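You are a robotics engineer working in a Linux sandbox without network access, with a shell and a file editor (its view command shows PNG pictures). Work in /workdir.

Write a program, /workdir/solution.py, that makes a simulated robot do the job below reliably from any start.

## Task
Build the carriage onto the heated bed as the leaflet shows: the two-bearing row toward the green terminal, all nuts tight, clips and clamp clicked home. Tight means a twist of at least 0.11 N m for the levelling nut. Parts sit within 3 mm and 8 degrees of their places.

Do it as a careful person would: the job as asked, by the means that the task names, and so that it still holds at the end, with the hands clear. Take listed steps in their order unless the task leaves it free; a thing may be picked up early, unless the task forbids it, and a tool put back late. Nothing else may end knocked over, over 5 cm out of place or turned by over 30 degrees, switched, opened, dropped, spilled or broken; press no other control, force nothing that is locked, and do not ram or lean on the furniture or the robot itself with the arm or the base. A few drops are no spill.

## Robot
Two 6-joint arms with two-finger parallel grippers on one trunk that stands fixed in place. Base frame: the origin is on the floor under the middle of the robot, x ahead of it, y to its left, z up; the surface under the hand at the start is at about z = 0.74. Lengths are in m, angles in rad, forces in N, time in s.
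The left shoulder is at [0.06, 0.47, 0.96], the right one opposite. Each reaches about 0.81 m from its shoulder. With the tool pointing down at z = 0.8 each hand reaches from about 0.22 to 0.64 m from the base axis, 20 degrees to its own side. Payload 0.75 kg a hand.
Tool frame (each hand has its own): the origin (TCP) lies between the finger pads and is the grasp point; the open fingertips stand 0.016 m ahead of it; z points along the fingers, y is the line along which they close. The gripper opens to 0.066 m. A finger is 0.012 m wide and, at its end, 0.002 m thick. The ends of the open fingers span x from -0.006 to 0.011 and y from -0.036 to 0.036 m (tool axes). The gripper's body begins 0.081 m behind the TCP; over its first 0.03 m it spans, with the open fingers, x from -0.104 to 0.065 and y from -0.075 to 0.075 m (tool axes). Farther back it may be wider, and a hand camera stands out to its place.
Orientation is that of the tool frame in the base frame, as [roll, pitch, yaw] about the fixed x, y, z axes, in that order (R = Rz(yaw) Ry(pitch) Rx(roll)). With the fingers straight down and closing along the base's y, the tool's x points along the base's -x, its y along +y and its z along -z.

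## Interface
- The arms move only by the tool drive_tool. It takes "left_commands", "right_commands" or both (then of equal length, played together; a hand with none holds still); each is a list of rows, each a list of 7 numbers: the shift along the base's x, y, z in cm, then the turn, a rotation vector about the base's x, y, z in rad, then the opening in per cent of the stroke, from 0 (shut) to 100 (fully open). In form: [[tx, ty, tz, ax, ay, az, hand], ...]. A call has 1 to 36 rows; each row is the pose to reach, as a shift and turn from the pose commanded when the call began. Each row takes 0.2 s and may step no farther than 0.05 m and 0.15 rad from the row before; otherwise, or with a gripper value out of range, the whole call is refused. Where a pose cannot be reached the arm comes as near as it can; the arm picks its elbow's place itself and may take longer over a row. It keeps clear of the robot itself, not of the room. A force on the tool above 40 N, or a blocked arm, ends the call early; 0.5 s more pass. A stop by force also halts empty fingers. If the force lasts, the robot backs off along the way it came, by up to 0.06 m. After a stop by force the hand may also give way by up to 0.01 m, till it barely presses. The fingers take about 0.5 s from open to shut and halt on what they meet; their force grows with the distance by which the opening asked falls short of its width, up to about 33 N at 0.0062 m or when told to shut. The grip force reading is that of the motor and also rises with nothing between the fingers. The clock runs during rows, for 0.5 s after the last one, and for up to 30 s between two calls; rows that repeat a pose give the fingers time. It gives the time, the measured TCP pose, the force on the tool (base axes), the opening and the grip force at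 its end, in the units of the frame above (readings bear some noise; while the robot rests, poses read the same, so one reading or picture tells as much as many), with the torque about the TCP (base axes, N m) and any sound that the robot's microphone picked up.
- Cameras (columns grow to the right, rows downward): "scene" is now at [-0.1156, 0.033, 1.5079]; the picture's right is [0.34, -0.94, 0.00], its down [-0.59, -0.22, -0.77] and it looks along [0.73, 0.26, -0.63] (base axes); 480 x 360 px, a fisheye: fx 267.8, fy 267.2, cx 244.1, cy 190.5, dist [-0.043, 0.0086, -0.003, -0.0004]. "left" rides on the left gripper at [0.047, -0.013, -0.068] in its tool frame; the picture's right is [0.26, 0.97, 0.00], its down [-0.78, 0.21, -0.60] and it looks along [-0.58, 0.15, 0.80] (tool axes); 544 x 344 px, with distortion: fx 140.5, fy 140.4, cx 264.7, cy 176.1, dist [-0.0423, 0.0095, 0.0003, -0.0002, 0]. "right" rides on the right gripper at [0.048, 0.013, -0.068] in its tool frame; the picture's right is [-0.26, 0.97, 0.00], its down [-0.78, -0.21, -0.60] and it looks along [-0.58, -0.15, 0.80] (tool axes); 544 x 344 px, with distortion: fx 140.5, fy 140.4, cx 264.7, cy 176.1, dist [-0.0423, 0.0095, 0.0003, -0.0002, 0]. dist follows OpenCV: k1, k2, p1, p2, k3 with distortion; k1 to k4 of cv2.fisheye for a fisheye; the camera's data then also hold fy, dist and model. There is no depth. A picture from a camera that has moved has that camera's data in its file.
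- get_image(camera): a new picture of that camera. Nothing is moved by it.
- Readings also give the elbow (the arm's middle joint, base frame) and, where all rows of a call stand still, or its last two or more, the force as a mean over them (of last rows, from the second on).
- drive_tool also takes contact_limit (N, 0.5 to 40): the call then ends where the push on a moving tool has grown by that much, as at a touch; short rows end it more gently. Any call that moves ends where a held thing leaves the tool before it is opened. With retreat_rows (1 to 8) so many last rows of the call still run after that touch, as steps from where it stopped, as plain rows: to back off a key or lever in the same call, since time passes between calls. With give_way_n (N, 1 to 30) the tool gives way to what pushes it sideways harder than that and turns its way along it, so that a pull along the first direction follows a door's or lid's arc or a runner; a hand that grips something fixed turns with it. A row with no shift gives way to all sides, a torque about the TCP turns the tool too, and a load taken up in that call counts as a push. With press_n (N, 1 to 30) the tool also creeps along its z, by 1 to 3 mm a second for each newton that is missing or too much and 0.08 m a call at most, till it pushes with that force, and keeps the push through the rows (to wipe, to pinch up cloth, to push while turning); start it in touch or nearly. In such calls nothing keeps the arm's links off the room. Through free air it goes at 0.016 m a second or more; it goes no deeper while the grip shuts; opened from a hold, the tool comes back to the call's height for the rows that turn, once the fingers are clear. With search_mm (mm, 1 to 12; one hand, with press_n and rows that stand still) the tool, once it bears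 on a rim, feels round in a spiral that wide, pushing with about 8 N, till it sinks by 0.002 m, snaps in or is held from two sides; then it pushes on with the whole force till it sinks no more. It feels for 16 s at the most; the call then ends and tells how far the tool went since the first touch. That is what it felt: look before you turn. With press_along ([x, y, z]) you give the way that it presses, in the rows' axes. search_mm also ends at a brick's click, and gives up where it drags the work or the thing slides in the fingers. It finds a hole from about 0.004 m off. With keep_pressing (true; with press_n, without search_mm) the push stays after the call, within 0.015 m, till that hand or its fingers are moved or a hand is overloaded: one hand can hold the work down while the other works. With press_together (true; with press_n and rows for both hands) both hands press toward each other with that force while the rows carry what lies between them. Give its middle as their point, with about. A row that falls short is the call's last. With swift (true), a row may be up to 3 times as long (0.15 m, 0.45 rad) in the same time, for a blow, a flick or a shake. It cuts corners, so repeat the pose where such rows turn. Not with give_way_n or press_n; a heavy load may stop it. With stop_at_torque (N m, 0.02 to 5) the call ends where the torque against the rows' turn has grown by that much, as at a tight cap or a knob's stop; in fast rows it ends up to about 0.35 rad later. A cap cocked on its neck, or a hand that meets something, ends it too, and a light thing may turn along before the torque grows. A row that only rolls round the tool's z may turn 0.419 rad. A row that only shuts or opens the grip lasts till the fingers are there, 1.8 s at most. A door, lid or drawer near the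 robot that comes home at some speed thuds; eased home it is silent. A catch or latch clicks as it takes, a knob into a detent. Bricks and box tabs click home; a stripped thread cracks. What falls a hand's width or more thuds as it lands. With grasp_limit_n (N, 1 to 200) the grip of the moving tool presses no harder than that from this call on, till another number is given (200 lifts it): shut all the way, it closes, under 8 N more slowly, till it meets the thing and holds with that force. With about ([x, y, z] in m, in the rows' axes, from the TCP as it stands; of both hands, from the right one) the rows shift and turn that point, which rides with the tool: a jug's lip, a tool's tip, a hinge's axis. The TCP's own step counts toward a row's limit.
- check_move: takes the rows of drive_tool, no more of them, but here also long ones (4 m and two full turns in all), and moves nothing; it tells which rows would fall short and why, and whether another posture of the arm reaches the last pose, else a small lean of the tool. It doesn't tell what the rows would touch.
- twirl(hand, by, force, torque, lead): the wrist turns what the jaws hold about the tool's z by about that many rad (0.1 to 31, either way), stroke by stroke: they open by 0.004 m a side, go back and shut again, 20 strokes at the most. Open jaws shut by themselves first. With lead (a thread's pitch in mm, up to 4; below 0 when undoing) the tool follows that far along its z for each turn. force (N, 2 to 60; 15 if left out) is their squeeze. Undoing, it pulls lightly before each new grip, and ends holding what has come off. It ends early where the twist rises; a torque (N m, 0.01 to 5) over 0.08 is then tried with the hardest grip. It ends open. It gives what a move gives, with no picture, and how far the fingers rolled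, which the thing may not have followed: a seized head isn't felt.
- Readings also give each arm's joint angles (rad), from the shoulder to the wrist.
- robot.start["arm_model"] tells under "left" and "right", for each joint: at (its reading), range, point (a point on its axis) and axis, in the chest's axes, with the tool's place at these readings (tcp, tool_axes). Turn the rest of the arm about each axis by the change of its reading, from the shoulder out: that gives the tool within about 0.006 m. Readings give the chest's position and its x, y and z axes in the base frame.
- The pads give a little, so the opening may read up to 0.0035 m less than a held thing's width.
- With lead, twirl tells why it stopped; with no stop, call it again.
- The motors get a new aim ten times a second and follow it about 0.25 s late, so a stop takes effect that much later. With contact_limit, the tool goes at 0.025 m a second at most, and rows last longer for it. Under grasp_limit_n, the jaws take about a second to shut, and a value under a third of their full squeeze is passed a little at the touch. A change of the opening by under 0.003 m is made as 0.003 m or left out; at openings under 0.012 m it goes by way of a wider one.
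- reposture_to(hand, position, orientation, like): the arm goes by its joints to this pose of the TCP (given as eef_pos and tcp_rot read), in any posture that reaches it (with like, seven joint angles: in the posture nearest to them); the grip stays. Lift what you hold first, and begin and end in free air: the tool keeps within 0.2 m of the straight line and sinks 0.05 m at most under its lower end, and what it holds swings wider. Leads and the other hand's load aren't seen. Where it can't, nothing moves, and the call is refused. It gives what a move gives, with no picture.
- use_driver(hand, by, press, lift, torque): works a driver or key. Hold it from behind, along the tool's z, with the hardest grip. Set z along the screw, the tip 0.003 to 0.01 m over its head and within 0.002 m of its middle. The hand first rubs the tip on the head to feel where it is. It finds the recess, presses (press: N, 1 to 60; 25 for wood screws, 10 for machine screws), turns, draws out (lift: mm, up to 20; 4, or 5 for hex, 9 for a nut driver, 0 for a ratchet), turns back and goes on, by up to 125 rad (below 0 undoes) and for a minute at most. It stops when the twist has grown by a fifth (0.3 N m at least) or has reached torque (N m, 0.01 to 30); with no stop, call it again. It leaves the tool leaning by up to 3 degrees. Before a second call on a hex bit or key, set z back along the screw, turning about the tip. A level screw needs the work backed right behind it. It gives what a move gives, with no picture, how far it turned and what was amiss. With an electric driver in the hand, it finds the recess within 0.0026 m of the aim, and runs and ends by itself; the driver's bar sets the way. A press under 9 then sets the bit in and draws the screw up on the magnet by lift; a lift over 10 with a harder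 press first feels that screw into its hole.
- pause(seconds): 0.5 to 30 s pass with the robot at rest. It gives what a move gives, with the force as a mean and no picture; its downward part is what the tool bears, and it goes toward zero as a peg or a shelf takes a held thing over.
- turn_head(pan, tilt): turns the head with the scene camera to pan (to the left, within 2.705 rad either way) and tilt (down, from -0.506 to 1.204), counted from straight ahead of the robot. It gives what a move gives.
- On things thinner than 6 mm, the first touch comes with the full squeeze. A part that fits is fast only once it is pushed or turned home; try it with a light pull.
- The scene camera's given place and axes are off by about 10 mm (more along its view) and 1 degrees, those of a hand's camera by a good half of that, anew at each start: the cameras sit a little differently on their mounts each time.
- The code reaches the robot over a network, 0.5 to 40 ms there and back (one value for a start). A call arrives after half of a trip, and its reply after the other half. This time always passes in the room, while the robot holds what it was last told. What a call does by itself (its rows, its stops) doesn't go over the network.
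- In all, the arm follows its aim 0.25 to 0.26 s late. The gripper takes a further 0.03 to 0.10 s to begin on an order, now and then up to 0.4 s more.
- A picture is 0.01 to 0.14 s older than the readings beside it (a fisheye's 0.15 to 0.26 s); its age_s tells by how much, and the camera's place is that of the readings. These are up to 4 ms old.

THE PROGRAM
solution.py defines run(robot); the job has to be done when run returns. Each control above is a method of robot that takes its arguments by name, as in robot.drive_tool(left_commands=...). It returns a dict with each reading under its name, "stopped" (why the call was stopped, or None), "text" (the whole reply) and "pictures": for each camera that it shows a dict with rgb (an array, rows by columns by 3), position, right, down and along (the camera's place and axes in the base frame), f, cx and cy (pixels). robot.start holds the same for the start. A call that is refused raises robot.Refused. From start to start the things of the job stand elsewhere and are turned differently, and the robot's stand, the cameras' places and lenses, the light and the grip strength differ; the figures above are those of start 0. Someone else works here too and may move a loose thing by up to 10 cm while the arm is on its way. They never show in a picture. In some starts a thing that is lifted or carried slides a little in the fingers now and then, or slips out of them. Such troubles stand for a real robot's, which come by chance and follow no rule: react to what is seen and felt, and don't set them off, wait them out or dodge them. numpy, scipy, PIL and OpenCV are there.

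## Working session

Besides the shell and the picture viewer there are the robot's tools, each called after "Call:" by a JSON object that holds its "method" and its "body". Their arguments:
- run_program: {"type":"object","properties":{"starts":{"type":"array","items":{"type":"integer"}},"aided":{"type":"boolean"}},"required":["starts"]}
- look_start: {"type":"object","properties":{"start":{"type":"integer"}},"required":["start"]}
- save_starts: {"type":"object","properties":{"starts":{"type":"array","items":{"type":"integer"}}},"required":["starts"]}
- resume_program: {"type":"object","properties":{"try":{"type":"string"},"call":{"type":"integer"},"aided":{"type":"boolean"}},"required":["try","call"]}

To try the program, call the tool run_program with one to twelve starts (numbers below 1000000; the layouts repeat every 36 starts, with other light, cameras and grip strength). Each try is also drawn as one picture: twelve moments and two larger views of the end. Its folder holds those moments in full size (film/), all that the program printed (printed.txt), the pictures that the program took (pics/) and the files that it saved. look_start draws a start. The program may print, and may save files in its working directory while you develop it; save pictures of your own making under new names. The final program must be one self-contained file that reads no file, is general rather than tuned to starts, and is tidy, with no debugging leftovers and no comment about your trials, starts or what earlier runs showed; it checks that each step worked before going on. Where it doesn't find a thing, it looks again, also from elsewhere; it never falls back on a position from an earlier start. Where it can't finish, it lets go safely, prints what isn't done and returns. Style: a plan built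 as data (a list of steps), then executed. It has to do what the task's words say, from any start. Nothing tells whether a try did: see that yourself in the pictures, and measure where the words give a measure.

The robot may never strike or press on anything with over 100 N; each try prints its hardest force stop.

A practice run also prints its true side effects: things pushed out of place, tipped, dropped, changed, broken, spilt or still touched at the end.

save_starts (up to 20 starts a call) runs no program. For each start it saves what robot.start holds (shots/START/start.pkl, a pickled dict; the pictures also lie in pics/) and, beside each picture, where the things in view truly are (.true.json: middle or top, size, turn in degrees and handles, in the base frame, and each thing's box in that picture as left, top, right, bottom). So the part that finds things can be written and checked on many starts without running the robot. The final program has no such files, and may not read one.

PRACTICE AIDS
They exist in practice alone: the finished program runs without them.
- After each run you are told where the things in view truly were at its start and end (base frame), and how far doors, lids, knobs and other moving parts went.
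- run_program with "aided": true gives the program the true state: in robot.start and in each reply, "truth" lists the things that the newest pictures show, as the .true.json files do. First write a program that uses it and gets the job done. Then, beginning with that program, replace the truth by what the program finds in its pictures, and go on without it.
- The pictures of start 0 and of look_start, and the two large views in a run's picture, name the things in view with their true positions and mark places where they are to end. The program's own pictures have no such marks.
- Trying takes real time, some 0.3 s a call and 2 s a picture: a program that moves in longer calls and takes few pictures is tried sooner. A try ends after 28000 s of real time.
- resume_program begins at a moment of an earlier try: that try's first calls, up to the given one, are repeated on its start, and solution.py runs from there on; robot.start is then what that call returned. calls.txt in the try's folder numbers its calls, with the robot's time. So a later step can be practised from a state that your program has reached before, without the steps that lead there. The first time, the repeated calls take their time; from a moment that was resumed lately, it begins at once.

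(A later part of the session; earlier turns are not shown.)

```bash
cd /workdir; cat src/d_arm.py; cat dev/x.py dev/harness.py
```

```text
# ---------------------------------------------------------------- moving an arm

STROKE = 0.066
PLAY = np.array([3.5, 12.0, 8.0, 2.0, 3.0, 5.5]) * 1e-3      # half of each joint's dead band


FINGER = np.array([[16, -3, 9, 2], [0, -11, 11, 8], [-20, -18, 15, 16.5], [-48, -26, 26, 25], [-76, -28, 28, 30]])


def finger(opening, sign):
    """Points on a finger's edges in the tool's frame; FINGER holds z, least x, greatest x and thickness in mm."""
    z = np.arange(16, -77, -4.0)
    x0, x1, thick = (np.interp(-z, -FINGER[:, 0], FINGER[:, i]) for i in (1, 2, 3))
    return np.concatenate([np.c_[x0 + a * (x1 - x0), sign * (500 * opening + b * thick), z]
                           for a in (0, 0.25, 0.5, 0.75, 1) for b in (0, 1)]) / 1000


class Trouble(Exception):
    """A step did not work out."""


def jacobian(side, q):
    here = forward(side, q)
    steps = [forward(side, q + 1e-6 * e) for e in np.eye(6)]
    return np.array([np.r_[s.p - here.p, (s.R @ here.R.T)[[2, 0, 1], [1, 2, 0]]] for s in steps]).T / 1e-6


def sag(q):
    """How far its own weight pulls each joint off its aim."""
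    fore = rot_y(q[1] + q[2])
    wrist = fore @ rot_z(q[3])
    hand = wrist @ rot_y(q[4]) @ rot_z(q[5])
    along, across = np.cross(UP, hand[:, 2]), np.cross(UP, hand[:, 0])
    return 1e-3 * np.array([0, 27.1 * np.sin(q[1] + 0.196) + 4.0 * fore[0, 2], 9.4 * fore[0, 2] + 1.5 * along[1],
                            (6.4 * along + 2.1 * across) @ fore[:, 2], (4.4 * along + 1.5 * across) @ wrist[:, 1],
                            -16.5 * across @ hand[:, 2]])


class Arm:
    """One arm, steered in true poses through its calibration and the sag and play of its joints."""

    def __init__(self, robot, side):
        self.robot, self.side = robot, side
        self.rig = Calibration(side, robot.start["pictures"][side], read_pose(robot.start, side))
        self.opening, self.play, self.bias = STROKE, np.zeros(6), np.zeros(6)
        self.take(robot.start)
        self.aim = inverse(side, Pose(forward(side, self.joints - sag(self.joints)).p, DOWN))

    def take(self, reply):
        self.reply = reply
        q = inverse(self.side, read_pose(reply, self.side))
        if q is None:
            mirror = -1 if self.side == "left" else 1
            q = np.array(reply[self.side + "_joint angles"])[[0, 1, 3, 4, 5, 6]] * [mirror, 1, 1, mirror, 1, mirror]
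        self.joints = q
        self.width = reply[self.side + "_width"]

    @property
    def pose(self):
        return self.rig.tool(self.joints)

    def slack(self, pose):
        """How far the joints stay from their limits at this pose; negative if it is out of reach."""
        q = self.rig.joints_for(pose)
        if q is None:
            return -1.0
        return min((q - JOINT_LOW).min(), (JOINT_HIGH - q).min(), q[4] - 0.25)

    def drive(self, aims, **options):
        """Send the joint aims as rows of one call."""
        start, rows = forward(self.side, self.aim), []
        for q in aims:
            pose = forward(self.side, q)
            rows.append([*(100 * (pose.p - start.p)), *vector_of(pose.R @ start.R.T).round(7),
                         100 * min(1.0, self.opening / STROKE)])
        self.take(self.robot.drive_tool(**{self.side + "_commands": rows}, **options))
        self.aim = aims[-1].copy()
        if "is now the measured one" in self.reply["text"]:
            self.aim, self.play = self.joints.copy(), np.clip(sag(self.joints), -PLAY, PLAY)
        return self.reply["stopped"]

    def route(self, start, goal, step):
        """Joint values along a straight line, rolling the hand the way its joint allows."""
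        first = self.rig.joints_for(start)
        if first is None or self.rig.joints_for(goal) is None:
            raise Trouble("a pose is out of reach")
        axis = np.cross(start.R[:, 2], goal.R[:, 2])
        swing = axis / (norm(axis) + 1e-12) * np.arctan2(norm(axis), start.R[:, 2] @ goal.R[:, 2])
        short = Pose(R=(rot_of(swing) @ start.R).T @ goal.R).yaw
        for roll in (short, short - np.sign(short) * 2 * np.pi):
            count = int(max(1, np.ceil(norm(goal.p - start.p) / step), np.ceil(np.hypot(norm(swing), roll) / 0.11)))
            path = [first] + [self.rig.joints_for(Pose(start.p + s * (goal.p - start.p),
                                                       rot_of(s * swing) @ start.R @ rot_z(s * roll)))
                              for s in np.arange(1, count + 1) / count]
            if all(q is not None for q in path) and np.abs(np.diff(path, axis=0)).max() < 1.5:
                return path[1:]
        first, last = self.joints, self.rig.joints_for(goal)
        count = int(np.ceil(np.abs(last - first).sum() / 0.11 + norm(goal.p - start.p) / step))
        return list(np.linspace(first, last, count + 1)[1:])

    def follow(self, path, rest=0, **options):
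        """Run along joint values, taking up each joint's play where it turns back."""
        here, aims = self.aim + sag(self.aim) - self.play, [self.aim]
        for q in path:
            self.play, here = np.clip(self.play + 6 * (q - here), -PLAY, PLAY), q
            aim = q - sag(q) + self.play
            a, b = forward(self.side, aims[-1]), forward(self.side, aim)
            rows = int(max(norm(b.p - a.p) / 0.045, norm(vector_of(b.R @ a.R.T)) / 0.135)) + 1
            aims += list(np.linspace(aims[-1], aim, rows + 1)[1:])
        aims = aims[1:] + aims[-1:] * rest
        for i in range(0, len(aims), 36):
            if self.drive(aims[i:i + 36], **options):
                return self.reply["stopped"]
        return None

    def move(self, *goals, step=0.03, rest=0):
        """Through free air along straight lines."""
        path, start = [], self.pose
        for goal in goals:
            path, start = path + self.route(start, goal, step), goal
        stopped = self.follow(path, rest)
        if stopped:
            raise Trouble(f"the {self.side} arm was stopped: {stopped}")

    def miss(self, goal):
        pose = self.pose
        return goal.p - pose.p, vector_of(goal.R @ pose.R.T)

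    def joints_for(self, pose):
        q = self.rig.joints_for(pose)
        if q is None:
            raise Trouble("a pose is out of reach")
        return q

    def dip(self, goal, run_up=0.008):
        """Come down on the goal, each joint from the same side every time; gives how far the tool is short of it."""
        heights = np.r_[run_up + 0.006, np.linspace(run_up, 0, int(np.ceil(run_up / 0.006)) + 1)]
        path = [self.joints_for(goal.raised(h)) + self.bias for h in heights]
        path[0] = path[0] - [0.008, 0, 0.01 * np.sign(path[-1][2] - path[-2][2]), 0.006, 0, 0.01]
        self.follow(self.route(self.pose, self.rig.tool(path[0]), 0.03) + path)
        return goal.p - self.pose.p

    def rehearse(self, goal, times=1):
        """Dip in free air to learn the bias that the next dips have to make up for."""
        self.bias = np.zeros(6)
        for i in range(times):
            self.dip(goal)
            self.bias = self.bias + (self.joints_for(goal) - self.joints) / (i + 1)

    def lower(self, goal, step=0.005, **options):
        """Go on from a dip in a straight line."""
        here = self.rig.tool(self.aim + sag(self.aim) - self.play - self.bias)
        self.follow([q + self.bias for q in self.route(here, goal, step)], **options)
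        return goal.p - self.pose.p

    def grip(self, opening, force=None):
        self.opening = opening
        self.drive([self.aim], **({} if force is None else {"grasp_limit_n": force}))
        return self.width

    def look(self):
        picture = self.robot.get_image(camera=self.side)["pictures"][self.side]
        shot = Shot(picture, self.rig.camera(self.joints), self.joints)
        for sign in (-1, 1):
            shot.hide(self.pose @ finger(self.width, sign))
        return shot
PARK={'left':tool_pose((0.30,0.45,0.95),0),'right':tool_pose((0.30,-0.45,0.95),0)}
def mm(v): return (np.array(v)*1000).round(1)
def see(arm):
    s=arm.look();s.balance(MAT);return s
def grasp(point,yaw,lean=0,floor=TABLE+0.003,at=(0.0015,0,0.006)):
    g=tool_pose(point,yaw,lean);g=g.shifted(-g.R@at)
    return g.raised(max(0,floor-(g@finger(0.02,1))[:,2].min()))
def pick(arm,kind,pose,gof,width,force=None,motions=None):
    arm.opening=min(STROKE,width+0.024)
    g=gof(pose);arm.move(g.raised(0.07));arm.rehearse(g.raised(0.035))
    pose,f=match(kind,[see(arm)],pose,on_table_motions(kind,pose))
    g2=gof(pose);say('hover',kind.name,round(f,2),mm(g2.p-g.p),true(arm.robot,kind.name)[:0]);g=g2
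    arm.dip(g,0.024);show(arm,g,'down')
    w=arm.grip(0,force);show(arm,g,'gripped');h0=arm.pose.inv()@pose
    arm.move(arm.pose.raised(0.05),rest=1);h,f=inhand(arm,kind,h0,motions);say('inhand',mm(h0.p),mm(h.p),round(f,2),np.degrees(vector_of(h.R@h0.R.T)).round(1),w)
    return h
def inhand(arm,kind,h,motions=None):
    T=arm.pose;h=Pose(h.p*[1,0,1],h.R)
    M=np.array([np.r_[np.cross(T.R[:,1],UP),0,0,0],np.r_[T.R[:,1],0,0,0]]) if motions is None else motions(T)
    p,f=match(kind,[see(arm)],T@h,M);return T.inv()@p,f
def text(arm): say('   TEXT',' | '.join(l for l in arm.reply['text'].split('\n') if not l.startswith(('left_','right_','chest','head','clock'))))
def near(robot,name,p):
    t=[t for t in robot.truth if name in t['name']]
    if not t: return None
    t=min(t,key=lambda t:norm(np.array(t['centre'])-p));return t['centre'],t['yaw'],t['tilt']
def radial(side,p): d=p-SHOULDER[side];return np.arctan2(d[1],d[0])

def insert(arm,tool,contact,offs=((0,0),(1.5,0),(-1.5,0),(0,1.5),(0,-1.5),(2,2),(-2,-2),(2,-2),(-2,2)),past=0.006):
    """tool(z): pose with the part z above its seat"""
    for o in offs:
        g=tool(contact-past).shifted(np.r_[o,0]/1000);m=arm.dip(g,past+0.004);show(arm,g,f'tap {o}')
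        if m[2]>-0.0025: return g
def lower(arm,g,dz,step=0.005):
    g=g.raised(-dz);arm.lower(g,step);show(arm,g,'lower');return g
def rel(a,b):
    d=a.inv()@b;return mm(d.p),np.degrees(vector_of(d.R)).round(2)
def tipgrasp(point,yaw,lean):
    g=tool_pose(point,yaw,lean);return g.shifted(-g.R@[0.003,0,0.016])
def pitch_motions(T):
    return np.array([np.r_[T.R[:,0],0,0,0],np.r_[T.R[:,2],0,0,0],np.r_[T.R[:,1],0,0,0],np.r_[0,0,0,T.R[:,1]]])
def sound(arm): return [l for l in arm.reply['text'].split('\n') if 'heard' in l]
K=np.array([43,125,110,78,37,10.4])
def push(arm,F,base=None,n=4):
    J=jacobian(arm.side,arm.joints);base=arm.aim if base is None else base
    aim=base+J[:3].T@[0,0,-F]/K
    return arm.drive(list(np.linspace(arm.aim,aim,n+1)[1:]))
# ---- development harness
import pickle, time, os
np.set_printoptions(precision=4, suppress=True, linewidth=170)
class Rec:
    def __init__(s, robot, n0=0):
        s.r=robot; s.start=robot.start; s.Refused=robot.Refused; s.log=[]; s.n=n0; s.truth=robot.start.get('truth'); s.t0=time.time(); s.npic=0
    def __getattr__(s, name):
        if name.startswith('__'): raise AttributeError(name)
        def call(**kw):
            t=time.time(); r=getattr(s.r,name)(**kw); s.n+=1
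            if r.get('truth'): s.truth=r['truth']
            s.log.append((s.n,name,kw,r,time.time()-t)); return r
        return call
    def save(s):
        pickle.dump((s.start,s.log),open('rec.pkl','wb'))
        for n in set(l[1] for l in s.log):
            t=[l[4] for l in s.log if l[1]==n]; say('time',n,len(t),round(sum(t),1))
        print('real',round(time.time()-s.t0))
def say(*a):
    with open('say.txt','a') as f: print(*a,file=f)
def show(arm,goal,tag=''):
    d,r=arm.miss(goal); say(f'[{arm.robot.n}] {tag} {arm.side[0]} at',(arm.pose.p*1000).round(1),'miss',(d*1000).round(1),np.degrees(r).round(1),'lag',((arm.aim-arm.joints)*1000).round(0),'F',arm.reply[arm.side+'_ft_force'],'w',arm.width,arm.reply['stopped'] or '',arm.reply.get('sound',''))
import base64
def restore(robot):
    n,st,extra=pickle.loads(base64.b64decode(CK)); robot.n=n; arms={}
    for s,d in st.items():
        a=Arm.__new__(Arm); a.__dict__.update({k:v for k,v in d.items() if k not in('x','nom')}); a.robot=robot
        a.rig=Calibration.__new__(Calibration); a.rig.side=s; a.rig.nominal=Pose(*d['nom']); a.rig.set(d['x']); a.take(robot.start); arms[s]=a
    return arms,extra
def checkpoint(robot,arms,name,**extra):
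    st={s:{k:v for k,v in a.__dict__.items() if k not in('robot','rig','reply')}|{'x':a.rig.x,'nom':(a.rig.nominal.p,a.rig.nominal.R)} for s,a in arms.items()}
    pickle.dump((robot.n,st,extra),open(f'ck_{name}.pkl','wb'));print('checkpoint',name,robot.n)
def true(robot,name):
    return [(t['centre'],t['yaw'],t['tilt']) for t in robot.truth if name in t['name']]
```

```bash
cd /workdir; for f in e7 e10 e11 e13 e14 e15 e16 e17; do echo "#### $f"; cat dev/$f.py; done
```

```text
#### e7
PARK={'left':tool_pose((0.30,0.45,0.95),0),'right':tool_pose((0.30,-0.45,0.95),0)}
VIEWS=[(0.38,0.2,0.86,0,0,0),(0.38,0.2,0.86,-1.5,0,0),(0.38,0.05,0.86,0,0,0),(0.38,0.05,0.86,1.3,0,0),(0.40,0.15,0.86,1.5,0.5,-1.5),(0.40,0.15,0.86,1.5,0.4,1.5),(0.5,0.0,0.86,0.6,0.55,-0.8),(0.5,0.0,0.86,-0.8,0.55,-0.8),(0.56,0.05,0.86,-2,0.6,-0.7),(0.45,0.2,0.86,-3.0,0.0,0),(0.40,0.2,0.86,0,-0.4,0)]
def setup(robot):
    arms={s:Arm(robot,s) for s in ('left','right')}
    for a in arms.values(): a.move(PARK[a.side])
    robot.turn_head(pan=0.0,tilt=0.9)
    m0=find_mat(Shot(robot.get_image(camera='scene')['pictures']['scene']))
    shots={}
    for a,sg in [(arms['right'],-1),(arms['left'],1)]:
        shots[a.side]=[]
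        for x,y,z,yaw,t,az in VIEWS+[(0.55,0.3,0.87,0,0.3,0),(0.36,0.3,0.87,0.8,0,0)]:
            g=tool_pose((x,sg*y,z),sg*yaw,t,sg*az);a.move(g,rest=1);show(a,g,'view');shots[a.side].append(a.look())
        a.move(PARK[a.side])
    mat,share,cov=calibrate([a.rig for a in arms.values()],shots,m0)
    say('mat',m0.p,mat.p,mat.yaw,share)
    return arms,mat,shots
def run(robot):
    robot=Rec(robot)
    try:
        arms,mat,shots=setup(robot);checkpoint(robot,arms,'cal',mat=(*mat.p[:2],mat.yaw))
        L=arms['left'];R=arms['right']
        R.move(tool_pose((0.36,-0.08,0.93),1.57,0.9))
        for yaw,w in ((0,0.066),(-1.57,0.066),(-1.57,0.02)):
            L.move(tool_pose((0.36,0.10,0.88),yaw));L.grip(w);R.look();say('L',L.pose.p,L.pose.R.tolist())
        R.move(PARK['right'])
        for p,yaw,t in [((0.42,0.15,0.83),0.3,0),((0.5,0.3,0.83),-1,0),((0.5,0.05,0.83),-0.7,0.5),((0.47,0.07,0.83),0,0),((0.4,0.03,0.83),1.57,-0.7)]:
            g=tool_pose(p,yaw,t);L.move(g.raised(0.03),g);show(L,g,'move')
            g=g.shifted([0.001,-0.002,0])
            for k in range(4):
                if norm(L.miss(g)[0][:2])<0.0005: break
                L.nudge(L.miss(g)[0],0.3);show(L,g,' fix')
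            for k in range(4):
                g=g.raised(-0.004);L.nudge(L.miss(g)[0]);show(L,g,' down')
            L.move(g.raised(0.05))
    finally: robot.save()
#### e10
def run(robot):
    global MAT
    robot=Rec(robot)
    try:
        arms,extra=restore(robot);MAT=flat(*extra['mat']);L,R=arms['left'],arms['right']
        bed=flat(0.4903,0.0352,np.radians(-94),BED.top);sc=bed@SCREWS;say(sc)
        jobs=[(L,(0.337,0.082),(0.43,0.11),0,0,0),(L,(0.314,0.139),(0.57,0.10),0.35,0,1),(L,(0.384,0.313),(0.56,-0.04),0.75,0,0),(L,(0.297,0.311),(0.42,-0.03),0.2,0,2)]
        for arm,p,t,lean,off,mode in jobs:
            i=np.argmin(norm(sc[:,:2]-t));P=flat(*p,0,0)@SPACER.rests[0]
            h=pick(arm,SPACER,P,lambda P:grasp(P.p,radial(arm.side,P.p)-(1.4 if p[1]>0.3 else 0),lean),0.015)
            def tool(z):
                g=tool_pose((0,0,0),radial(arm.side,sc[i]),lean);return g.shifted(bed@SCREWS[i]+[off,0,z+0.009]-g@h.p)
            arm.move(arm.pose.raised(0.03),tool(0.07));arm.rehearse(tool(0.043),2);say('bias',mm(arm.bias))
            s=see(arm);b,f=BED.fit([s],bed,LEVEL*0.3,(3,2));say('bed',mm(b@SCREWS[i]-bed@SCREWS[i]),round(f,2),mm(np.sqrt(np.diag(BED.cov))))
            if f>0.5: bed=b
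            g=insert(arm,tool,0.037,offs=((0,0),(1.2,0),(-1.2,0),(0,1.2),(0,-1.2)))
            if g is None:
                arm.dip(tool(0.036));arm.drive([arm.aim]*2,press_n=5,search_mm=4,press_along=[0,0,-1]);text(arm);show(arm,tool(0),'search')
            else: lower(arm,g,0.031)
            h2,f=inhand(arm,SPACER,h);say('truth',near(robot,'spacer',sc[i]),true(robot,'bed'),mm(arm.pose@h.p),mm(h2.p-h.p),f)
            arm.grip(0.03);arm.move(arm.pose.raised(0.07))
        checkpoint(robot,arms,'sp',mat=extra['mat'])
        P=flat(0.5573,0.2433,np.radians(-98.6),PLATE.top);L.opening=0.016
        yaw=P.yaw;say(radial('left',P.p),yaw)
        g=tool_pose(P.p,yaw,0.25);g=g.shifted(-g.R@[0.003,0,0.016]);g=g.raised(P.p[2]+0.001-(g@finger(0.004,1))[:,2].min())
        L.move(g.raised(0.08));L.rehearse(g.raised(0.022),2);s=see(L);P2,f=PLATE.fit([s],P,LEVEL*0.3,(4,2));say('plate',mm(P2.p-P.p),f,mm(np.sqrt(np.diag(PLATE.cov))))
        g=g.shifted(P2.p-P.p);P=P2
        L.dip(g,0.014);show(L,g,'down');see(L);L.grip(0);show(L,g,'grip');h=L.pose.inv()@P
        for k in range(2):
            L.move(L.pose.raised(0.025),step=0.01,rest=1);show(L,g,'lift');s=see(L)
            P2,f=PLATE.fit([s],L.pose@h,[0.003,0.003,0.002,0.05,0.05,0.05],(9,5,3,2));say('held',mm((L.pose.inv()@P2).p-h.p),np.degrees(vector_of(P2.R@P.R.T)).round(2),f,mm(np.sqrt(np.diag(PLATE.cov))),true(robot,'plate'))
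        h=L.pose.inv()@P2
        checkpoint(robot,arms,'held',mat=extra['mat'],h=(h.p,h.R))
    finally: robot.save()
#### e11
def run(robot):
    global MAT
    robot=Rec(robot)
    try:
        arms,extra=restore(robot);MAT=flat(*extra['mat']);L,R=arms['left'],arms['right'];h=Pose(*extra['h']);L.bias=np.zeros(6)
        bed=flat(0.4893,0.0365,np.radians(-94),BED.top)
        def tool(z): return bed.raised(z+0.003)@h.inv()
        L.move(L.pose.raised(0.03),tool(0.08),step=0.02);L.rehearse(tool(0.045),2);say('bias',mm(L.bias))
        s=see(L);P,f=PLATE.fit([s],L.pose@h,[0.002,0.002,0.001,0.02,0.02,0.02],(5,3,2));say('left: plate',rel(bed,P),round(f,2),'kin',rel(bed,L.pose@h))
        h=L.pose.inv()@P
        s.hide(P@(np.c_[PLATE_OUTLINE,np.zeros(12)]/1000))
        say('truth',true(robot,'plate'),true(robot,'bed'))
        for o in ((0,0),(1.5,0),(-1.5,0),(0,1.5),(0,-1.5)):
            g=tool(0.029).shifted(np.r_[o,0]/1000);m=L.dip(g,0.012);show(L,g,f'tap {o}')
            if m[2]>-0.006: break
        g=lower(L,g,0.006);g=lower(L,g,0.006);g=lower(L,g,0.004);see(L);say('truth',true(robot,'plate'),true(robot,'bed'));L.grip(0.016);L.move(L.pose.raised(0.08));see(L)
        say('truth',true(robot,'plate'),true(robot,'bed'))
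        L.move(tool_pose((0.42,0.11,0.83),-0.8));see(L)
        P=flat(0.335,0.014,0,0)@NUT.rests[0];sc=bed@SCREWS[0]
        h=pick(L,NUT,P,lambda P:grasp(P.p+[0,0,0.0035],radial('left',P.p),0,TABLE+0.0085),0.039)
        def tool(z):
            g=tool_pose((0,0,0),radial('left',sc));return g.shifted(bed@SCREWS[0]+[0,0,z+0.0085]-g@h.p)
        L.move(L.pose.raised(0.03),tool(0.07));L.rehearse(tool(0.043),2);say('bias',mm(L.bias))
        s=see(L);P=bed.raised(0.022);b,f=PLATE.fit([s],P,[0.002,0.002,0.002,0.003,0.003,0.01],(4,3,2));say('plate',rel(P,b),round(f,2),mm(np.sqrt(np.diag(PLATE.cov))))
        checkpoint(robot,arms,'nut',mat=extra['mat'],bed=(bed.p,bed.R),h=(h.p,h.R))
        for o in ((0,0),(1,0),(-1,0),(0,1),(0,-1),(2,0),(-2,0),(0,2),(0,-2)):
            g=tool(0.029).shifted(np.r_[o,0]/1000);m=L.dip(g,0.012);show(L,g,f'tap {o}');say('  ',mm(L.pose@h.p-sc))
    finally: robot.save()
#### e13
def rolls(arm,by,rate=0.4,base=None):
    n=int(np.ceil(abs(by)/rate));base=arm.aim if base is None else base
    return [base+np.eye(6)[5]*by*(k+1)/n for k in range(n)]
def tq(arm): return round(float(np.array(arm.reply[arm.side+'_ft_torque'])@arm.pose.R[:,2]),3)
def run(robot):
    global MAT
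    robot=Rec(robot)
    try:
        arms,extra=restore(robot);MAT=flat(*extra['mat']);L,R=arms['left'],arms['right'];h=Pose(*extra['h']);bed=Pose(*extra['bed']);sc=bed@SCREWS[0]+[0,0.0012,0]
        def tool(p,q5):
            g=tool_pose((*p[:2],0.7845),radial('left',sc));q=L.joints_for(g);q[5]=q5;return L.rig.tool(q)
        nut=Pose((L.pose@h).p);total=0
        def rep(tag,st): say(f'  [{robot.n}] {tag} t {L.reply["clock"]} q5 {L.joints[5]:.3f} lag {(L.aim-L.joints)[5]*1000:.0f} tq',tq(L),mm(L.pose.p-nut.p),L.width,near(robot,'nut',sc),true(robot,'bed')[0][:2],st or '',L.reply.get('sound',''))
        for k in range(7):
            by=2.85-L.aim[5];st=L.drive(rolls(L,by),grasp_limit_n=12,stop_at_torque=0.15);rep('roll',st);total+=by;nut=nut.raised(-by*0.0007/2/np.pi)
            if st: text(L);break
            L.grip(0.05);L.drive(rolls(L,-2.85-L.aim[5]))
            s=see(L);n2,f=match(NUT,[s],nut,np.eye(6)[:3]);nut,f=match(NUT,[s],nut,np.eye(6)[:2]);say('nut',mm(nut.p),mm(n2.p),round(f,2))
            g=tool(nut.p,-2.85)
            if norm(L.miss(g)[0][:2])>0.001 or abs(L.miss(g)[0][2])>0.0015: L.bias[5]=0;L.dip(g,0.006)
            show(L,g,'regrip');L.play=np.zeros(6);L.drive([L.joints-sag(L.joints)]);L.grip(0,12);show(L,g,'gripped')
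        checkpoint(robot,arms,'near',mat=extra['mat'],bed=(bed.p,bed.R),nut=nut.p)
        for k in range(12):
            st=L.drive(rolls(L,0.3,0.1));rep('fine',st)
            if st: break
    finally: robot.save()
#### e14
def run(robot):
    global MAT
    robot=Rec(robot)
    try:
        arms,extra=restore(robot);MAT=flat(*extra['mat']);L,R=arms['left'],arms['right'];bed=flat(0.489,0.0385,np.radians(-95),BED.top)
        L.aim=L.aim+np.eye(6)[5]*3.6
        L.grip(0.066,200);L.move(L.pose.raised(0.06));P=bed.raised(0.022)
        def cam(arm,target,dist,yaw,lean,aside=0.0):
            g=tool_pose((0,0,0),yaw,lean);c=g@arm.rig.mount.p;d=g.R@(np.array([-0.35+aside,0,0.94]));g=g.shifted(target-dist*d-c)
            low=min((g@finger(0.066,s))[:,2].min() for s in(-1,1));return g.raised(max(0,0.785-low))
        c=P@CRADLES[2]
        for tgt,yaw,lean in [(c,0,0.5),(c,0,0.8),(c,-1.66,0.5),(c,-1.66,0.8),(c,-0.8,0.6),(P.p,-0.8,0.8),(P.p,-0.1,0.8),(P@CRADLES[0],-1.66,0.3)]:
            g=cam(L,tgt,0.09,yaw,lean);say(L.slack(g))
            if L.slack(g)>0: L.move(g.raised(0.02),g,rest=1);see(L)
        L.move(g.raised(0.05),PARK['left'])
        c=np.array([0.422,-0.224,0.752])
        for yaw,lean in [(0,0.6),(1.47,0.6),(1.47,0.0),(0.7,0.4)]:
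            g=cam(R,c,0.09,yaw,lean);say(R.slack(g))
            if R.slack(g)>0: R.move(g.raised(0.02),g,rest=1);see(R)
        R.move(g.raised(0.05))
        checkpoint(robot,arms,'b',mat=extra['mat'],bed=(bed.p,bed.R))
    finally: robot.save()
#### e15
def run(robot):
    global MAT
    robot=Rec(robot)
    try:
        arms,extra=restore(robot);MAT=flat(*extra['mat']);L,R=arms['left'],arms['right'];P=flat(0.4895,0.0378,np.radians(-95.47),0.7652)
        L.aim=L.aim+np.eye(6)[5]*3.6
        L.grip(0.066,200);L.move(L.pose.raised(0.06),tool_pose((0.4,0.3,0.88),-0.5),PARK['left'])
        # bearing
        B=flat(0.422,-0.224,np.radians(84),0.752);R.opening=0.03
        R.move(tipgrasp(B.p+[0,0,0.07],B.yaw,0.0));s=see(R);rack,f=RACK.fit([s],flat(0.422,-0.224,np.radians(174),RACK.top),LEVEL);say('rack',mm(rack.p),np.degrees(rack.yaw),f)
        B=rack@flat(0.04,0,-QUARTER,0.0075);R.opening=0.06
        g=tipgrasp(B.p+[0,0,-0.002],B.yaw-QUARTER,0.2);R.move(g.raised(0.05));R.rehearse(g.raised(0.03));s=see(R)
        B2,f=match(BEARING,[s],B,np.eye(6)[[0,1,5]]);say('bearing',rel(B,B2),f)
        R.dip(g,0.02);show(R,g,'down');R.grip(0,20);show(R,g,'grip');h=R.pose.inv()@B;h.p[1]=0
        R.move(R.pose.raised(0.05),rest=1);T=R.pose;B2,f=match(BEARING,[see(R)],T@h,np.array([np.r_[(T@h).R[:,1],0,0,0]]));say('inhand',rel(T@h,B2),f,near(robot,'bearing',T.p),mm(B2.p))
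        def tool(z):
            g=tool_pose((0,0,0),P.yaw+QUARTER,0.6);return g.shifted(P@CRADLES[2]+[0,0,0.011+z]-g@h.p)
        say('slack',R.slack(tool(0)),R.slack(tool(0.04)))
        R.move(tool(0.04));R.rehearse(tool(0.02),2);P2,f=PLATE.fit([see(R)],P,[0.003,0.003,0.0001,1e-4,1e-4,0.01],(4,3,2));say('plate',rel(P,P2),f,mm(np.sqrt(np.diag(PLATE.cov))));P0=P;P=P2
        g=tool(0.001);R.dip(g,0.018);show(R,g,'placed');see(R);say(near(robot,'bearing',P.p))
        R.grip(0.052);R.move(R.pose.raised(0.04),rest=1);s=see(R);say(near(robot,'bearing',P.p),true(robot,'plate'))
        B=P@flat(*CRADLES[2][:2],0,0.011);B2,f=match(BEARING,[s],B,np.eye(6)[[0,1,5]]);say('seat',rel(B,B2),f)
        R.opening=0.066;R.move(tool_pose((0.35,-0.12,0.83),0.8),rest=1);s=see(R)
        for sp in ((0.373,-0.102),(0.318,-0.065)):
            C,f=recognise(CLIP,[s],np.array(sp),CLIP.rests[:1]);say('clip',mm(C.p),np.degrees(np.arctan2(-C.R[1,2],-C.R[0,2])),f)
        R.move(PARK['right']);L.move(tool_pose((0.37,0.25,0.83),0),rest=1);s=see(L)
        C,f=recognise(CLIP,[s],np.array((0.403,0.269)),CLIP.rests[:1]);say('clip',mm(C.p),np.degrees(np.arctan2(-C.R[1,2],-C.R[0,2])),f)
        C,f=recognise(CLAMP,[s],np.array((0.354,0.211)),CLAMP.rests[:1]);say('clamp',mm(C.p),np.degrees(np.arctan2(-C.R[1,2],-C.R[0,2])),f)
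        checkpoint(robot,arms,'b',mat=extra['mat'],P=(P0.p,P0.R))
    finally: robot.save()
#### e16
def run(robot):
    global MAT
    robot=Rec(robot)
    try:
        arms,extra=restore(robot);MAT=flat(*extra['mat']);L,R=arms['left'],arms['right'];P=flat(0.4888,0.0384,np.radians(-95.47),0.7652)
        C=flat(0.318,-0.065,np.radians(76+180),0)@CLIP.rests[0];say(C.R)
        def gof(C): 
            hd=np.arctan2(-C.R[1,2],-C.R[0,2]);return tipgrasp(C.p+0.0025*C.R[:,2]+[0,0,0.0005],hd,0.85)
        R.opening=0.05;g=gof(C);R.move(g.raised(0.06));R.rehearse(g.raised(0.03));C2,f=match(CLIP,[see(R)],C,on_table_motions(CLIP,C));say('clip',rel(C,C2),f);C=C2;g=gof(C)
        R.dip(g,0.02);show(R,g,'down');R.grip(0,200);show(R,g,'grip');h=R.pose.inv()@C;h.p[1]=0
        R.move(R.pose.raised(0.06),rest=1);T=R.pose;C2,f=match(CLIP,[see(R)],T@h,pitch_motions(T));say('inhand',rel(T@h,C2),f,near(robot,'clip',T.p),mm(C2.p));h=T.inv()@C2
        def tool(z):
            o=[P@flat(*CRADLES[2][:2],a,0.012+z)@h.inv() for a in(0,np.pi)];return max(o,key=lambda g:g.R[1,2])
        say('slack',R.slack(tool(0)),R.slack(tool(0.04)),R.rig.joints_for(tool(0)))
        R.move(Pose((0.36,-0.08,0.87),tool(0).R),tool(0.05));R.rehearse(tool(0.025),2);s=see(R);P2,f=PLATE.fit([s],P,[0.003,0.003,0.0001,1e-4,1e-4,0.01],(4,3,2));say('plate',rel(P,P2),f,mm(np.sqrt(np.diag(PLATE.cov))))
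        if f>0.5:P=P2
        T=R.pose;C2,f=match(CLIP,[s],T@h,pitch_motions(T));say('inhand',rel(T@h,C2),f,near(robot,'clip',T.p),mm(C2.p))
        checkpoint(robot,arms,'clip',mat=extra['mat'],P=(P.p,P.R),h=(h.p,h.R))
        g=tool(0.008);R.dip(g,0.016);show(R,g,'in');say(rel(P@Pose(CRADLES[2]),R.pose@h),near(robot,'clip',P.p),sound(R))
        for k in range(3):
            g=lower(R,g,0.004);say(rel(P@Pose(CRADLES[2]),R.pose@h),near(robot,'clip',P.p),sound(R))
        see(R);base=R.aim.copy()
        for F in (5,10,15,20,25,30):
            st=push(R,F,base);show(R,g,f'push {F}');say(rel(P@Pose(CRADLES[2]),R.pose@h),near(robot,'clip',P.p),true(robot,'bed'),sound(R))
            if sound(R): text(R);break
        see(R);push(R,0,base);R.grip(0.04);R.move(R.pose.raised(0.05));see(R);say(near(robot,'clip',P.p))
        R.move(Pose((0.36,-0.2,0.88),tool(0).R),PARK['right'])
        L.opening=0.05
        for hd in (63,-117):
            g=tipgrasp([0.354,0.211,0.7465+0.03],np.radians(hd),0.85 if hd<0 else 0.3);say(L.slack(g));L.move(g.raised(0.04),g,rest=1);s=see(L)
            for y in (0,180):
                C,f=match(CLAMP,[s],flat(0.354,0.211,np.radians(63+y),0)@CLAMP.rests[0],np.eye(6)[[0,1,5]]);say('clamp',mm(C.p),C.R[:,2],f)
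            L.move(g.raised(0.04))
        checkpoint(robot,arms,'c',mat=extra['mat'],P=(P.p,P.R))
    finally: robot.save()
#### e17
def run(robot):
    global MAT
    robot=Rec(robot)
    try:
        arms,extra=restore(robot);MAT=flat(*extra['mat']);L,R=arms['left'],arms['right'];P=flat(0.4915,0.0415,np.radians(-96.2),0.7652)
        C=flat(0.3537,0.2118,np.radians(63),0)@CLAMP.rests[0]
        for hd,lean in ((-27,0.5),(153,0.5)):
            g=tipgrasp(C.p+[0,0,0.035],np.radians(hd),lean);say(L.slack(g));L.move(L.pose.raised(0.03),g.raised(0.04),g,rest=1);s=see(L)
            for y in (0,180):
                C2,f=match(CLAMP,[s],C.turned([0,0,np.radians(y)]),np.eye(6)[[0,1,5]]);say('clamp',mm(C2.p),C2.R[:,2],f)
        L.opening=0.05;g=tipgrasp(C.p+[0,0,-0.003],np.radians(153),0);L.move(g.raised(0.05));L.rehearse(g.raised(0.025));L.dip(g,0.018);L.grip(0,20);show(L,g,'grip');h=L.pose.inv()@C
        C=flat(0.40,0.21,np.radians(63+150),0)@CLAMP.rests[0];g=C@h.inv();L.move(L.pose.raised(0.04),g.raised(0.04));L.rehearse(g.raised(0.02));L.dip(g,0.012);L.grip(0.05);L.move(g.raised(0.05));say(near(robot,'clamp',C.p))
        def gof(C): 
            hd=np.arctan2(-C.R[1,2],-C.R[0,2]);return tipgrasp(C.p+0.0005*C.R[:,2]+[0,0,0.001],hd,0.85)
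        g=gof(C);say(L.slack(g));L.move(g.raised(0.06));L.rehearse(g.raised(0.03));s=see(L)
        for y in (180,0):
            C2,f=match(CLAMP,[s],C.turned([0,0,np.radians(y)]),np.eye(6)[[0,1,5]]);say('clamp',mm(C2.p),C2.R[:,2],f)
        C=C2;g=gof(C);L.dip(g,0.02);show(L,g,'down');L.grip(0,200);show(L,g,'grip');h=L.pose.inv()@C;h.p[1]=0
        L.move(L.pose.raised(0.06),rest=1);T=L.pose;C2,f=match(CLAMP,[see(L)],T@h,pitch_motions(T)[:3]);say('inhand',rel(T@h,C2),f,near(robot,'clamp',T.p),mm(C2.p));h=T.inv()@C2
        def tool(z):
            o=[P@flat(0,0,a,0.009+z)@h.inv() for a in(0,np.pi)];return max(o,key=lambda g:g.R[0,2])
        say('slack',L.slack(tool(0)),L.slack(tool(0.04)),L.rig.joints_for(tool(0)))
        L.move(Pose((0.38,0.18,0.87),tool(0).R),tool(0.05));L.rehearse(tool(0.02),2);s=see(L);P2,f=PLATE.fit([s],P,[0.003,0.003,0.0001,1e-4,1e-4,0.01],(4,3,2));say('plate',rel(P,P2),f,mm(np.sqrt(np.diag(PLATE.cov))))
        if f>0.5:P=P2
        checkpoint(robot,arms,'clamp',mat=extra['mat'],P=(P.p,P.R),h=(h.p,h.R))
        g=tool(0.002);L.dip(g,0.012);show(L,g,'in');say(rel(P,L.pose@h),near(robot,'clamp',P.p),sound(L))
        g=lower(L,g,0.004);say(rel(P,L.pose@h),near(robot,'clamp',P.p),sound(L))
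        see(L);base=L.aim.copy()
        for F in (3,6,9,12,15):
            st=push(L,F,base);show(L,g,f'push {F}');say(rel(P,L.pose@h),near(robot,'clamp',P.p),true(robot,'bed'),sound(L))
            if sound(L) or st: say(L.reply.keys());break
        see(L);L.play=np.zeros(6);L.follow([L.joints]);L.grip(0.04);say(sound(L));L.move(L.pose.raised(0.05));see(L);say(near(robot,'clamp',P.p),sound(L))
    finally: robot.save()
```

```bash
cd /workdir; cat dev/m.py tl.py dev/lay2.py dev/t_p.py dev/t_b.py dev/fake.py; ls runs shots | head -100
```

```text
import sys,pickle,os
import glob
for _f in sorted(glob.glob('/workdir/src/*.py')): exec(compile(open(_f).read(),_f,'exec'))
np.set_printoptions(precision=4,suppress=True,linewidth=160)
def shots005():
    f='/tmp/s005.pkl'
    if not os.path.exists(f):
        import t_cal
        d,P,rigs,shots,mat,share,cov,m0=t_cal.load('005_start0',0)
        out={s:[(e[5],sh.pose.p,sh.pose.R,sh.joints) for e,sh in zip([e for e in P if e[1]==s],shots[s])] for s in shots}
        pickle.dump((out,(mat.p,mat.R)),open(f,'wb'))
    out,m=pickle.load(open(f,'rb'));mat=Pose(*m)
    S={s:[Shot(p,Pose(a,b),q) for p,a,b,q in out[s]] for s in out}
    for s in S:
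        for sh in S[s]: sh.balance(mat)
    return S,mat
def ortho(shot,frame,x0,x1,y0,y1,res,z=0,grid=10,gain=1.0,gamma=1.0):
    """mm; picture right = frame x, up = frame y"""
    xs=np.arange(x0,x1,res);ys=np.arange(y1,y0,-res)
    X,Y=np.meshgrid(xs,ys);P=frame@(np.dstack([X,Y,0*X+z])/1000)
    uv=shot.project(P).astype(np.float32)
    im=cv2.remap(shot.rgb,uv[...,0],uv[...,1],cv2.INTER_CUBIC)
    im=(np.clip(im*gain/255,0,1)**gamma*255).astype(np.uint8).copy()
    if grid:
        for g in np.arange(np.ceil(x0/grid)*grid,x1,grid):
            c=int(round((g-x0)/res)); cv2.line(im,(c,0),(c,6),(255,255,0)); cv2.putText(im,'%d'%g,(c-8,17),0,0.33,(255,255,0))
            for h in np.arange(np.ceil(y0/grid)*grid,y1,grid): im[min(int(round((y1-h)/res)),len(im)-1),min(c,im.shape[1]-1)]=(255,0,255)
        for h in np.arange(np.ceil(y0/grid)*grid,y1,grid):
            r=int(round((y1-h)/res)); cv2.line(im,(0,r),(6,r),(255,255,0)); cv2.putText(im,'%d'%h,(8,r+4),0,0.33,(255,255,0))
    return im
def tile(ims,cols,out='/tmp/m.png'):
    h=max(i.shape[0] for i in ims);w=max(i.shape[1] for i in ims)
    ims=[cv2.copyMakeBorder(np.clip(i,0,255).astype(np.uint8),0,h-i.shape[0]+2,0,w-i.shape[1]+2,0) for i in ims]
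    while len(ims)%cols: ims.append(np.zeros_like(ims[0]))
    cv2.imwrite(out,np.vstack([np.hstack(ims[i:i+cols]) for i in range(0,len(ims),cols)])[...,::-1])
def virtual(shot,target,half,px=400,gain=1.0,gamma=1.0,lines=(),up=UP):
    """perspective view from the shot's camera centred on target; half = half width at the target, m"""
    d=np.array(target)-shot.pose.p;r=norm(d);z=d/r;x=np.cross(z,up);x/=norm(x);y=np.cross(z,x)
    a=np.linspace(-half,half,px);X,Y=np.meshgrid(a,a)
    P=np.array(target)+X[...,None]*x+Y[...,None]*y
    uv=shot.project(P).astype(np.float32)
    im=cv2.remap(shot.rgb,uv[...,0],uv[...,1],cv2.INTER_CUBIC)
    im=(np.clip(im*gain/255,0,1)**gamma*255).astype(np.uint8).copy()
    for L,col in lines:
        c=(np.asarray(L)-shot.pose.p)@np.stack([x,y,z],1);n=(c[...,:2]/c[...,2:]*r+half)/(2*half)*(px-1)
        for e in n: cv2.polylines(im,[np.round(e*16).astype(np.int32)],False,col,1,cv2.LINE_AA,4)
    return im
def box_edges(lo,hi):
    import itertools
    c=np.array(list(itertools.product(*zip(lo,hi))),float)
    return np.array([(a,b) for a,b in itertools.combinations(c,2) if (a!=b).sum()==1])
def from_run(run,ck):
    """calibrated shots of a recorded run: {call: Shot}"""
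    n,st,extra=pickle.load(open(ck if '/' in ck else f'/workdir/runs/{run}/{ck}','rb'))
    rigs={}
    for s,d in st.items():
        r=Calibration.__new__(Calibration);r.side=s;r.nominal=Pose(*d['nom']);r.set(d['x']);rigs[s]=r
    start,log=pickle.load(open(f'/workdir/runs/{run}/rec.pkl','rb'))
    last=start;S={};mat=flat(*extra['mat']) if 'mat' in extra else None
    for n,name,kw,r,t in log:
        if 'left_eef_pos' in r: last=r
        if name=='get_image' and kw['camera']!='scene':
            s=kw['camera'];q=inverse(s,read_pose(last,s));sh=Shot(r['pictures'][s],rigs[s].camera(q),q);sh.side=s;sh.tool=rigs[s].tool(q);sh.truth=r.get('truth');sh.width=last[s+'_width']
            if mat: sh.balance(mat)
            for sg in(-1,1): sh.hide(sh.tool@finger(sh.width,sg))
            S[n]=sh
    return S,rigs,mat,log
import json,sys,glob
def things(s):
    out={}
    for c in ['scene','left','right']:
        for t in json.load(open(f'shots/{s}/pics/000_{c}.true.json'))['things']:
            out[(t['name'],tuple(t['centre']))]=t
    return sorted(out.values(),key=lambda t:t['name'])
if __name__=='__main__':
    for s in sys.argv[1:]:
        print('start',s)
        for t in things(s):
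            print('  ',{k:v for k,v in t.items() if k!='box'})
import sys;sys.path.insert(0,'/workdir')
import os;os.chdir('/workdir')
from tl import things
import numpy as np,cv2
col={'heated bed':(60,60,60),'carriage plate':(190,190,190),'silicone spacer':(0,120,255),'levelling nut':(0,0,220),'linear bearing':(255,255,255),'bearing clip':(180,180,0),'belt clamp':(0,230,230)}
K=330
def px(x,y): return (int((0.43-y)*K),int((0.78-x)*K))
ims=[];cnt=[]
for s in range(36):
    im=np.full((int(0.56*K),int(0.86*K),3),(70,110,70),np.uint8);n=0
    T=things(s)
    for t in T:
        if t['name'] not in col: continue
        x,y,_=t['centre'];a=np.radians(t['yaw']);sx,sy=t['size'][:2]
        if t['name']=='linear bearing': sx,sy=0.015,0.045
        if t['name']=='bearing clip': sx,sy=0.027,0.027
        if t['name']=='belt clamp': sx,sy=0.025,0.025
        R=np.array([[np.cos(a),-np.sin(a)],[np.sin(a),np.cos(a)]])
        c=np.array([[1,1],[1,-1],[-1,-1],[-1,1]])*[sx/2,sy/2]@R.T+[x,y]
        if t['name'] in('levelling nut','silicone spacer'): cv2.circle(im,px(x,y),int(sx/2*K+.5),col[t['name']],-1)
        else: cv2.fillPoly(im,[np.array([px(*p) for p in c])],col[t['name']])
        if t['name']=='heated bed': cv2.circle(im,px(*(R@[0,0.075]+[x,y])),4,(0,255,0),-1)
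    cv2.rectangle(im,px(0.49,0.09),px(0.31,-0.09),(255,0,255),1)
    for sg in(1,-1): cv2.circle(im,px(0.06,sg*0.47),int(0.58*K),(0,0,0),1)
    cv2.putText(im,'%d (%d)'%(s,sum(t['name'] in col for t in T)),(3,13),0,0.45,(255,255,255));ims.append(cv2.copyMakeBorder(im,1,1,1,1,0))
cv2.imwrite('/tmp/m.png',np.vstack([np.hstack(ims[i:i+6]) for i in range(0,36,6)]))
from m import *
import time
sys.path.insert(0,'/workdir');os.chdir('/workdir')
from tl import things
ims=[]
for st in (0,1,7,10,13,20):
    S,rigs,mat,log=from_run(f'014_start{st}','ck_cal.pkl');A=[s for n,s in S.items() if n<58];T=things(st)
    t0=time.time();mos,seen=Map.mosaic(A,0.75);t1=time.time()
    loc=mat.inv()@np.dstack([Map.XY,0*Map.X+TABLE]);region=(np.abs(loc[...,:2]-MAT_SIZE/2)<MAT_SIZE/2+0.045).all(-1)
    known=[];print('start',st,round(t1-t0,1))
    for k in KINDS:
        t0=time.time();F=find_parts(k,A,mos,region,known if k is SPACER else [],least=0.3)
        out=[]
        for p,f in F:
            tt=[t for t in T if k.name in t['name'].split()[-1]];e=min([np.array(t['centre'])-p.p for t in tt],key=norm) if tt else np.ones(3)
            out.append(f'{f:.2f}'+(str((e[:2]*1000).round().astype(int)) if norm(e)<0.015 else '@'+str(p.p[:2].round(2))))
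        print('  ',k.name,*out,f'{time.time()-t0:.1f}s')
        if k is NUT: known=[(p.p,0.028) for p,f in F if f>0.8]


from m import *
import time
sys.path.insert(0,'/workdir');os.chdir('/workdir')
from tl import things
ims=[];out={}
for st in (0,1,7,10,13,20):
    S,rigs,mat,log=from_run(f'014_start{st}','ck_cal.pkl');A=[s for n,s in S.items() if n<58];T=things(st)
    loc=mat.inv()@np.dstack([Map.XY,0*Map.X+TABLE]);region=(np.abs(loc[...,:2]-MAT_SIZE/2)<MAT_SIZE/2+0.02).all(-1)
    for B,nm in ((BED,'bed'),(PLATE,'plate'),(RACK,'linear')):
        t0=time.time();mos,seen=Map.mosaic(A,B.top);p0,f=B.locate(mos,region);t1=time.time()
        p,sh=B.fit(A,p0,LEVEL+[0,0,0.003,0,0,0]);t=[t for t in T if nm in t['name']];c=np.mean([u['centre'] for u in t],0)
        print(st,B.name,f'{f:.2f} {sh:.2f}',((c-p.p)*1000).round(1),p.p[2].round(4),np.degrees([p0.yaw,p.yaw]).round(1),t[0]['yaw'],((p.p-p0.p)*1000).round(1),f'{t1-t0:.1f} {time.time()-t1:.1f}s')
        out[st,B.name]=(p.p,p.R)
        if B is not BED and st in (0,1,13):
            for s in clearest(A,p.p,0.02,3): ims.append(virtual(s,p.p,0.11 if B is PLATE else 0.07,400,lines=[(p@B.edges,(255,0,255))]))
pickle.dump(out,open('/tmp/boards.pkl','wb'))
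tile(ims,6)
import sys,pickle,numpy as np
sys.path.insert(0,'/workdir')
import solution,os
os.chdir('/tmp')
class F:
    start=pickle.load(open(f'/workdir/shots/{sys.argv[1] if len(sys.argv)>1 else 0}/start.pkl','rb'))
    def __getattr__(s,n): return lambda **k: s.start
solution.print=lambda *a:None
solution.run(F())
print('ok')
runs:
002_start1
004_start0
005_start0
006_start11
006_start7
007_start7
008_start7
009_start7
010_start7
011_start0
011_start7
012_start0
013_start7
014_start0
014_start1
014_start10
014_start13
014_start20
014_start7
015_start7
016_start0
016_start7
017_start7
018_start7
019_start7
020_start7
021_start7
022_start7
023_start7
024_start7
025_start7
026_start7
027_start7
028_start7
029_start7
030_start7

shots:
0
1
10
11
12
13
14
15
16
17
18
19
2
20
21
22
23
24
25
26
27
28
29
3
30
31
32
33
34
35
4
5
6
7
8
9
```

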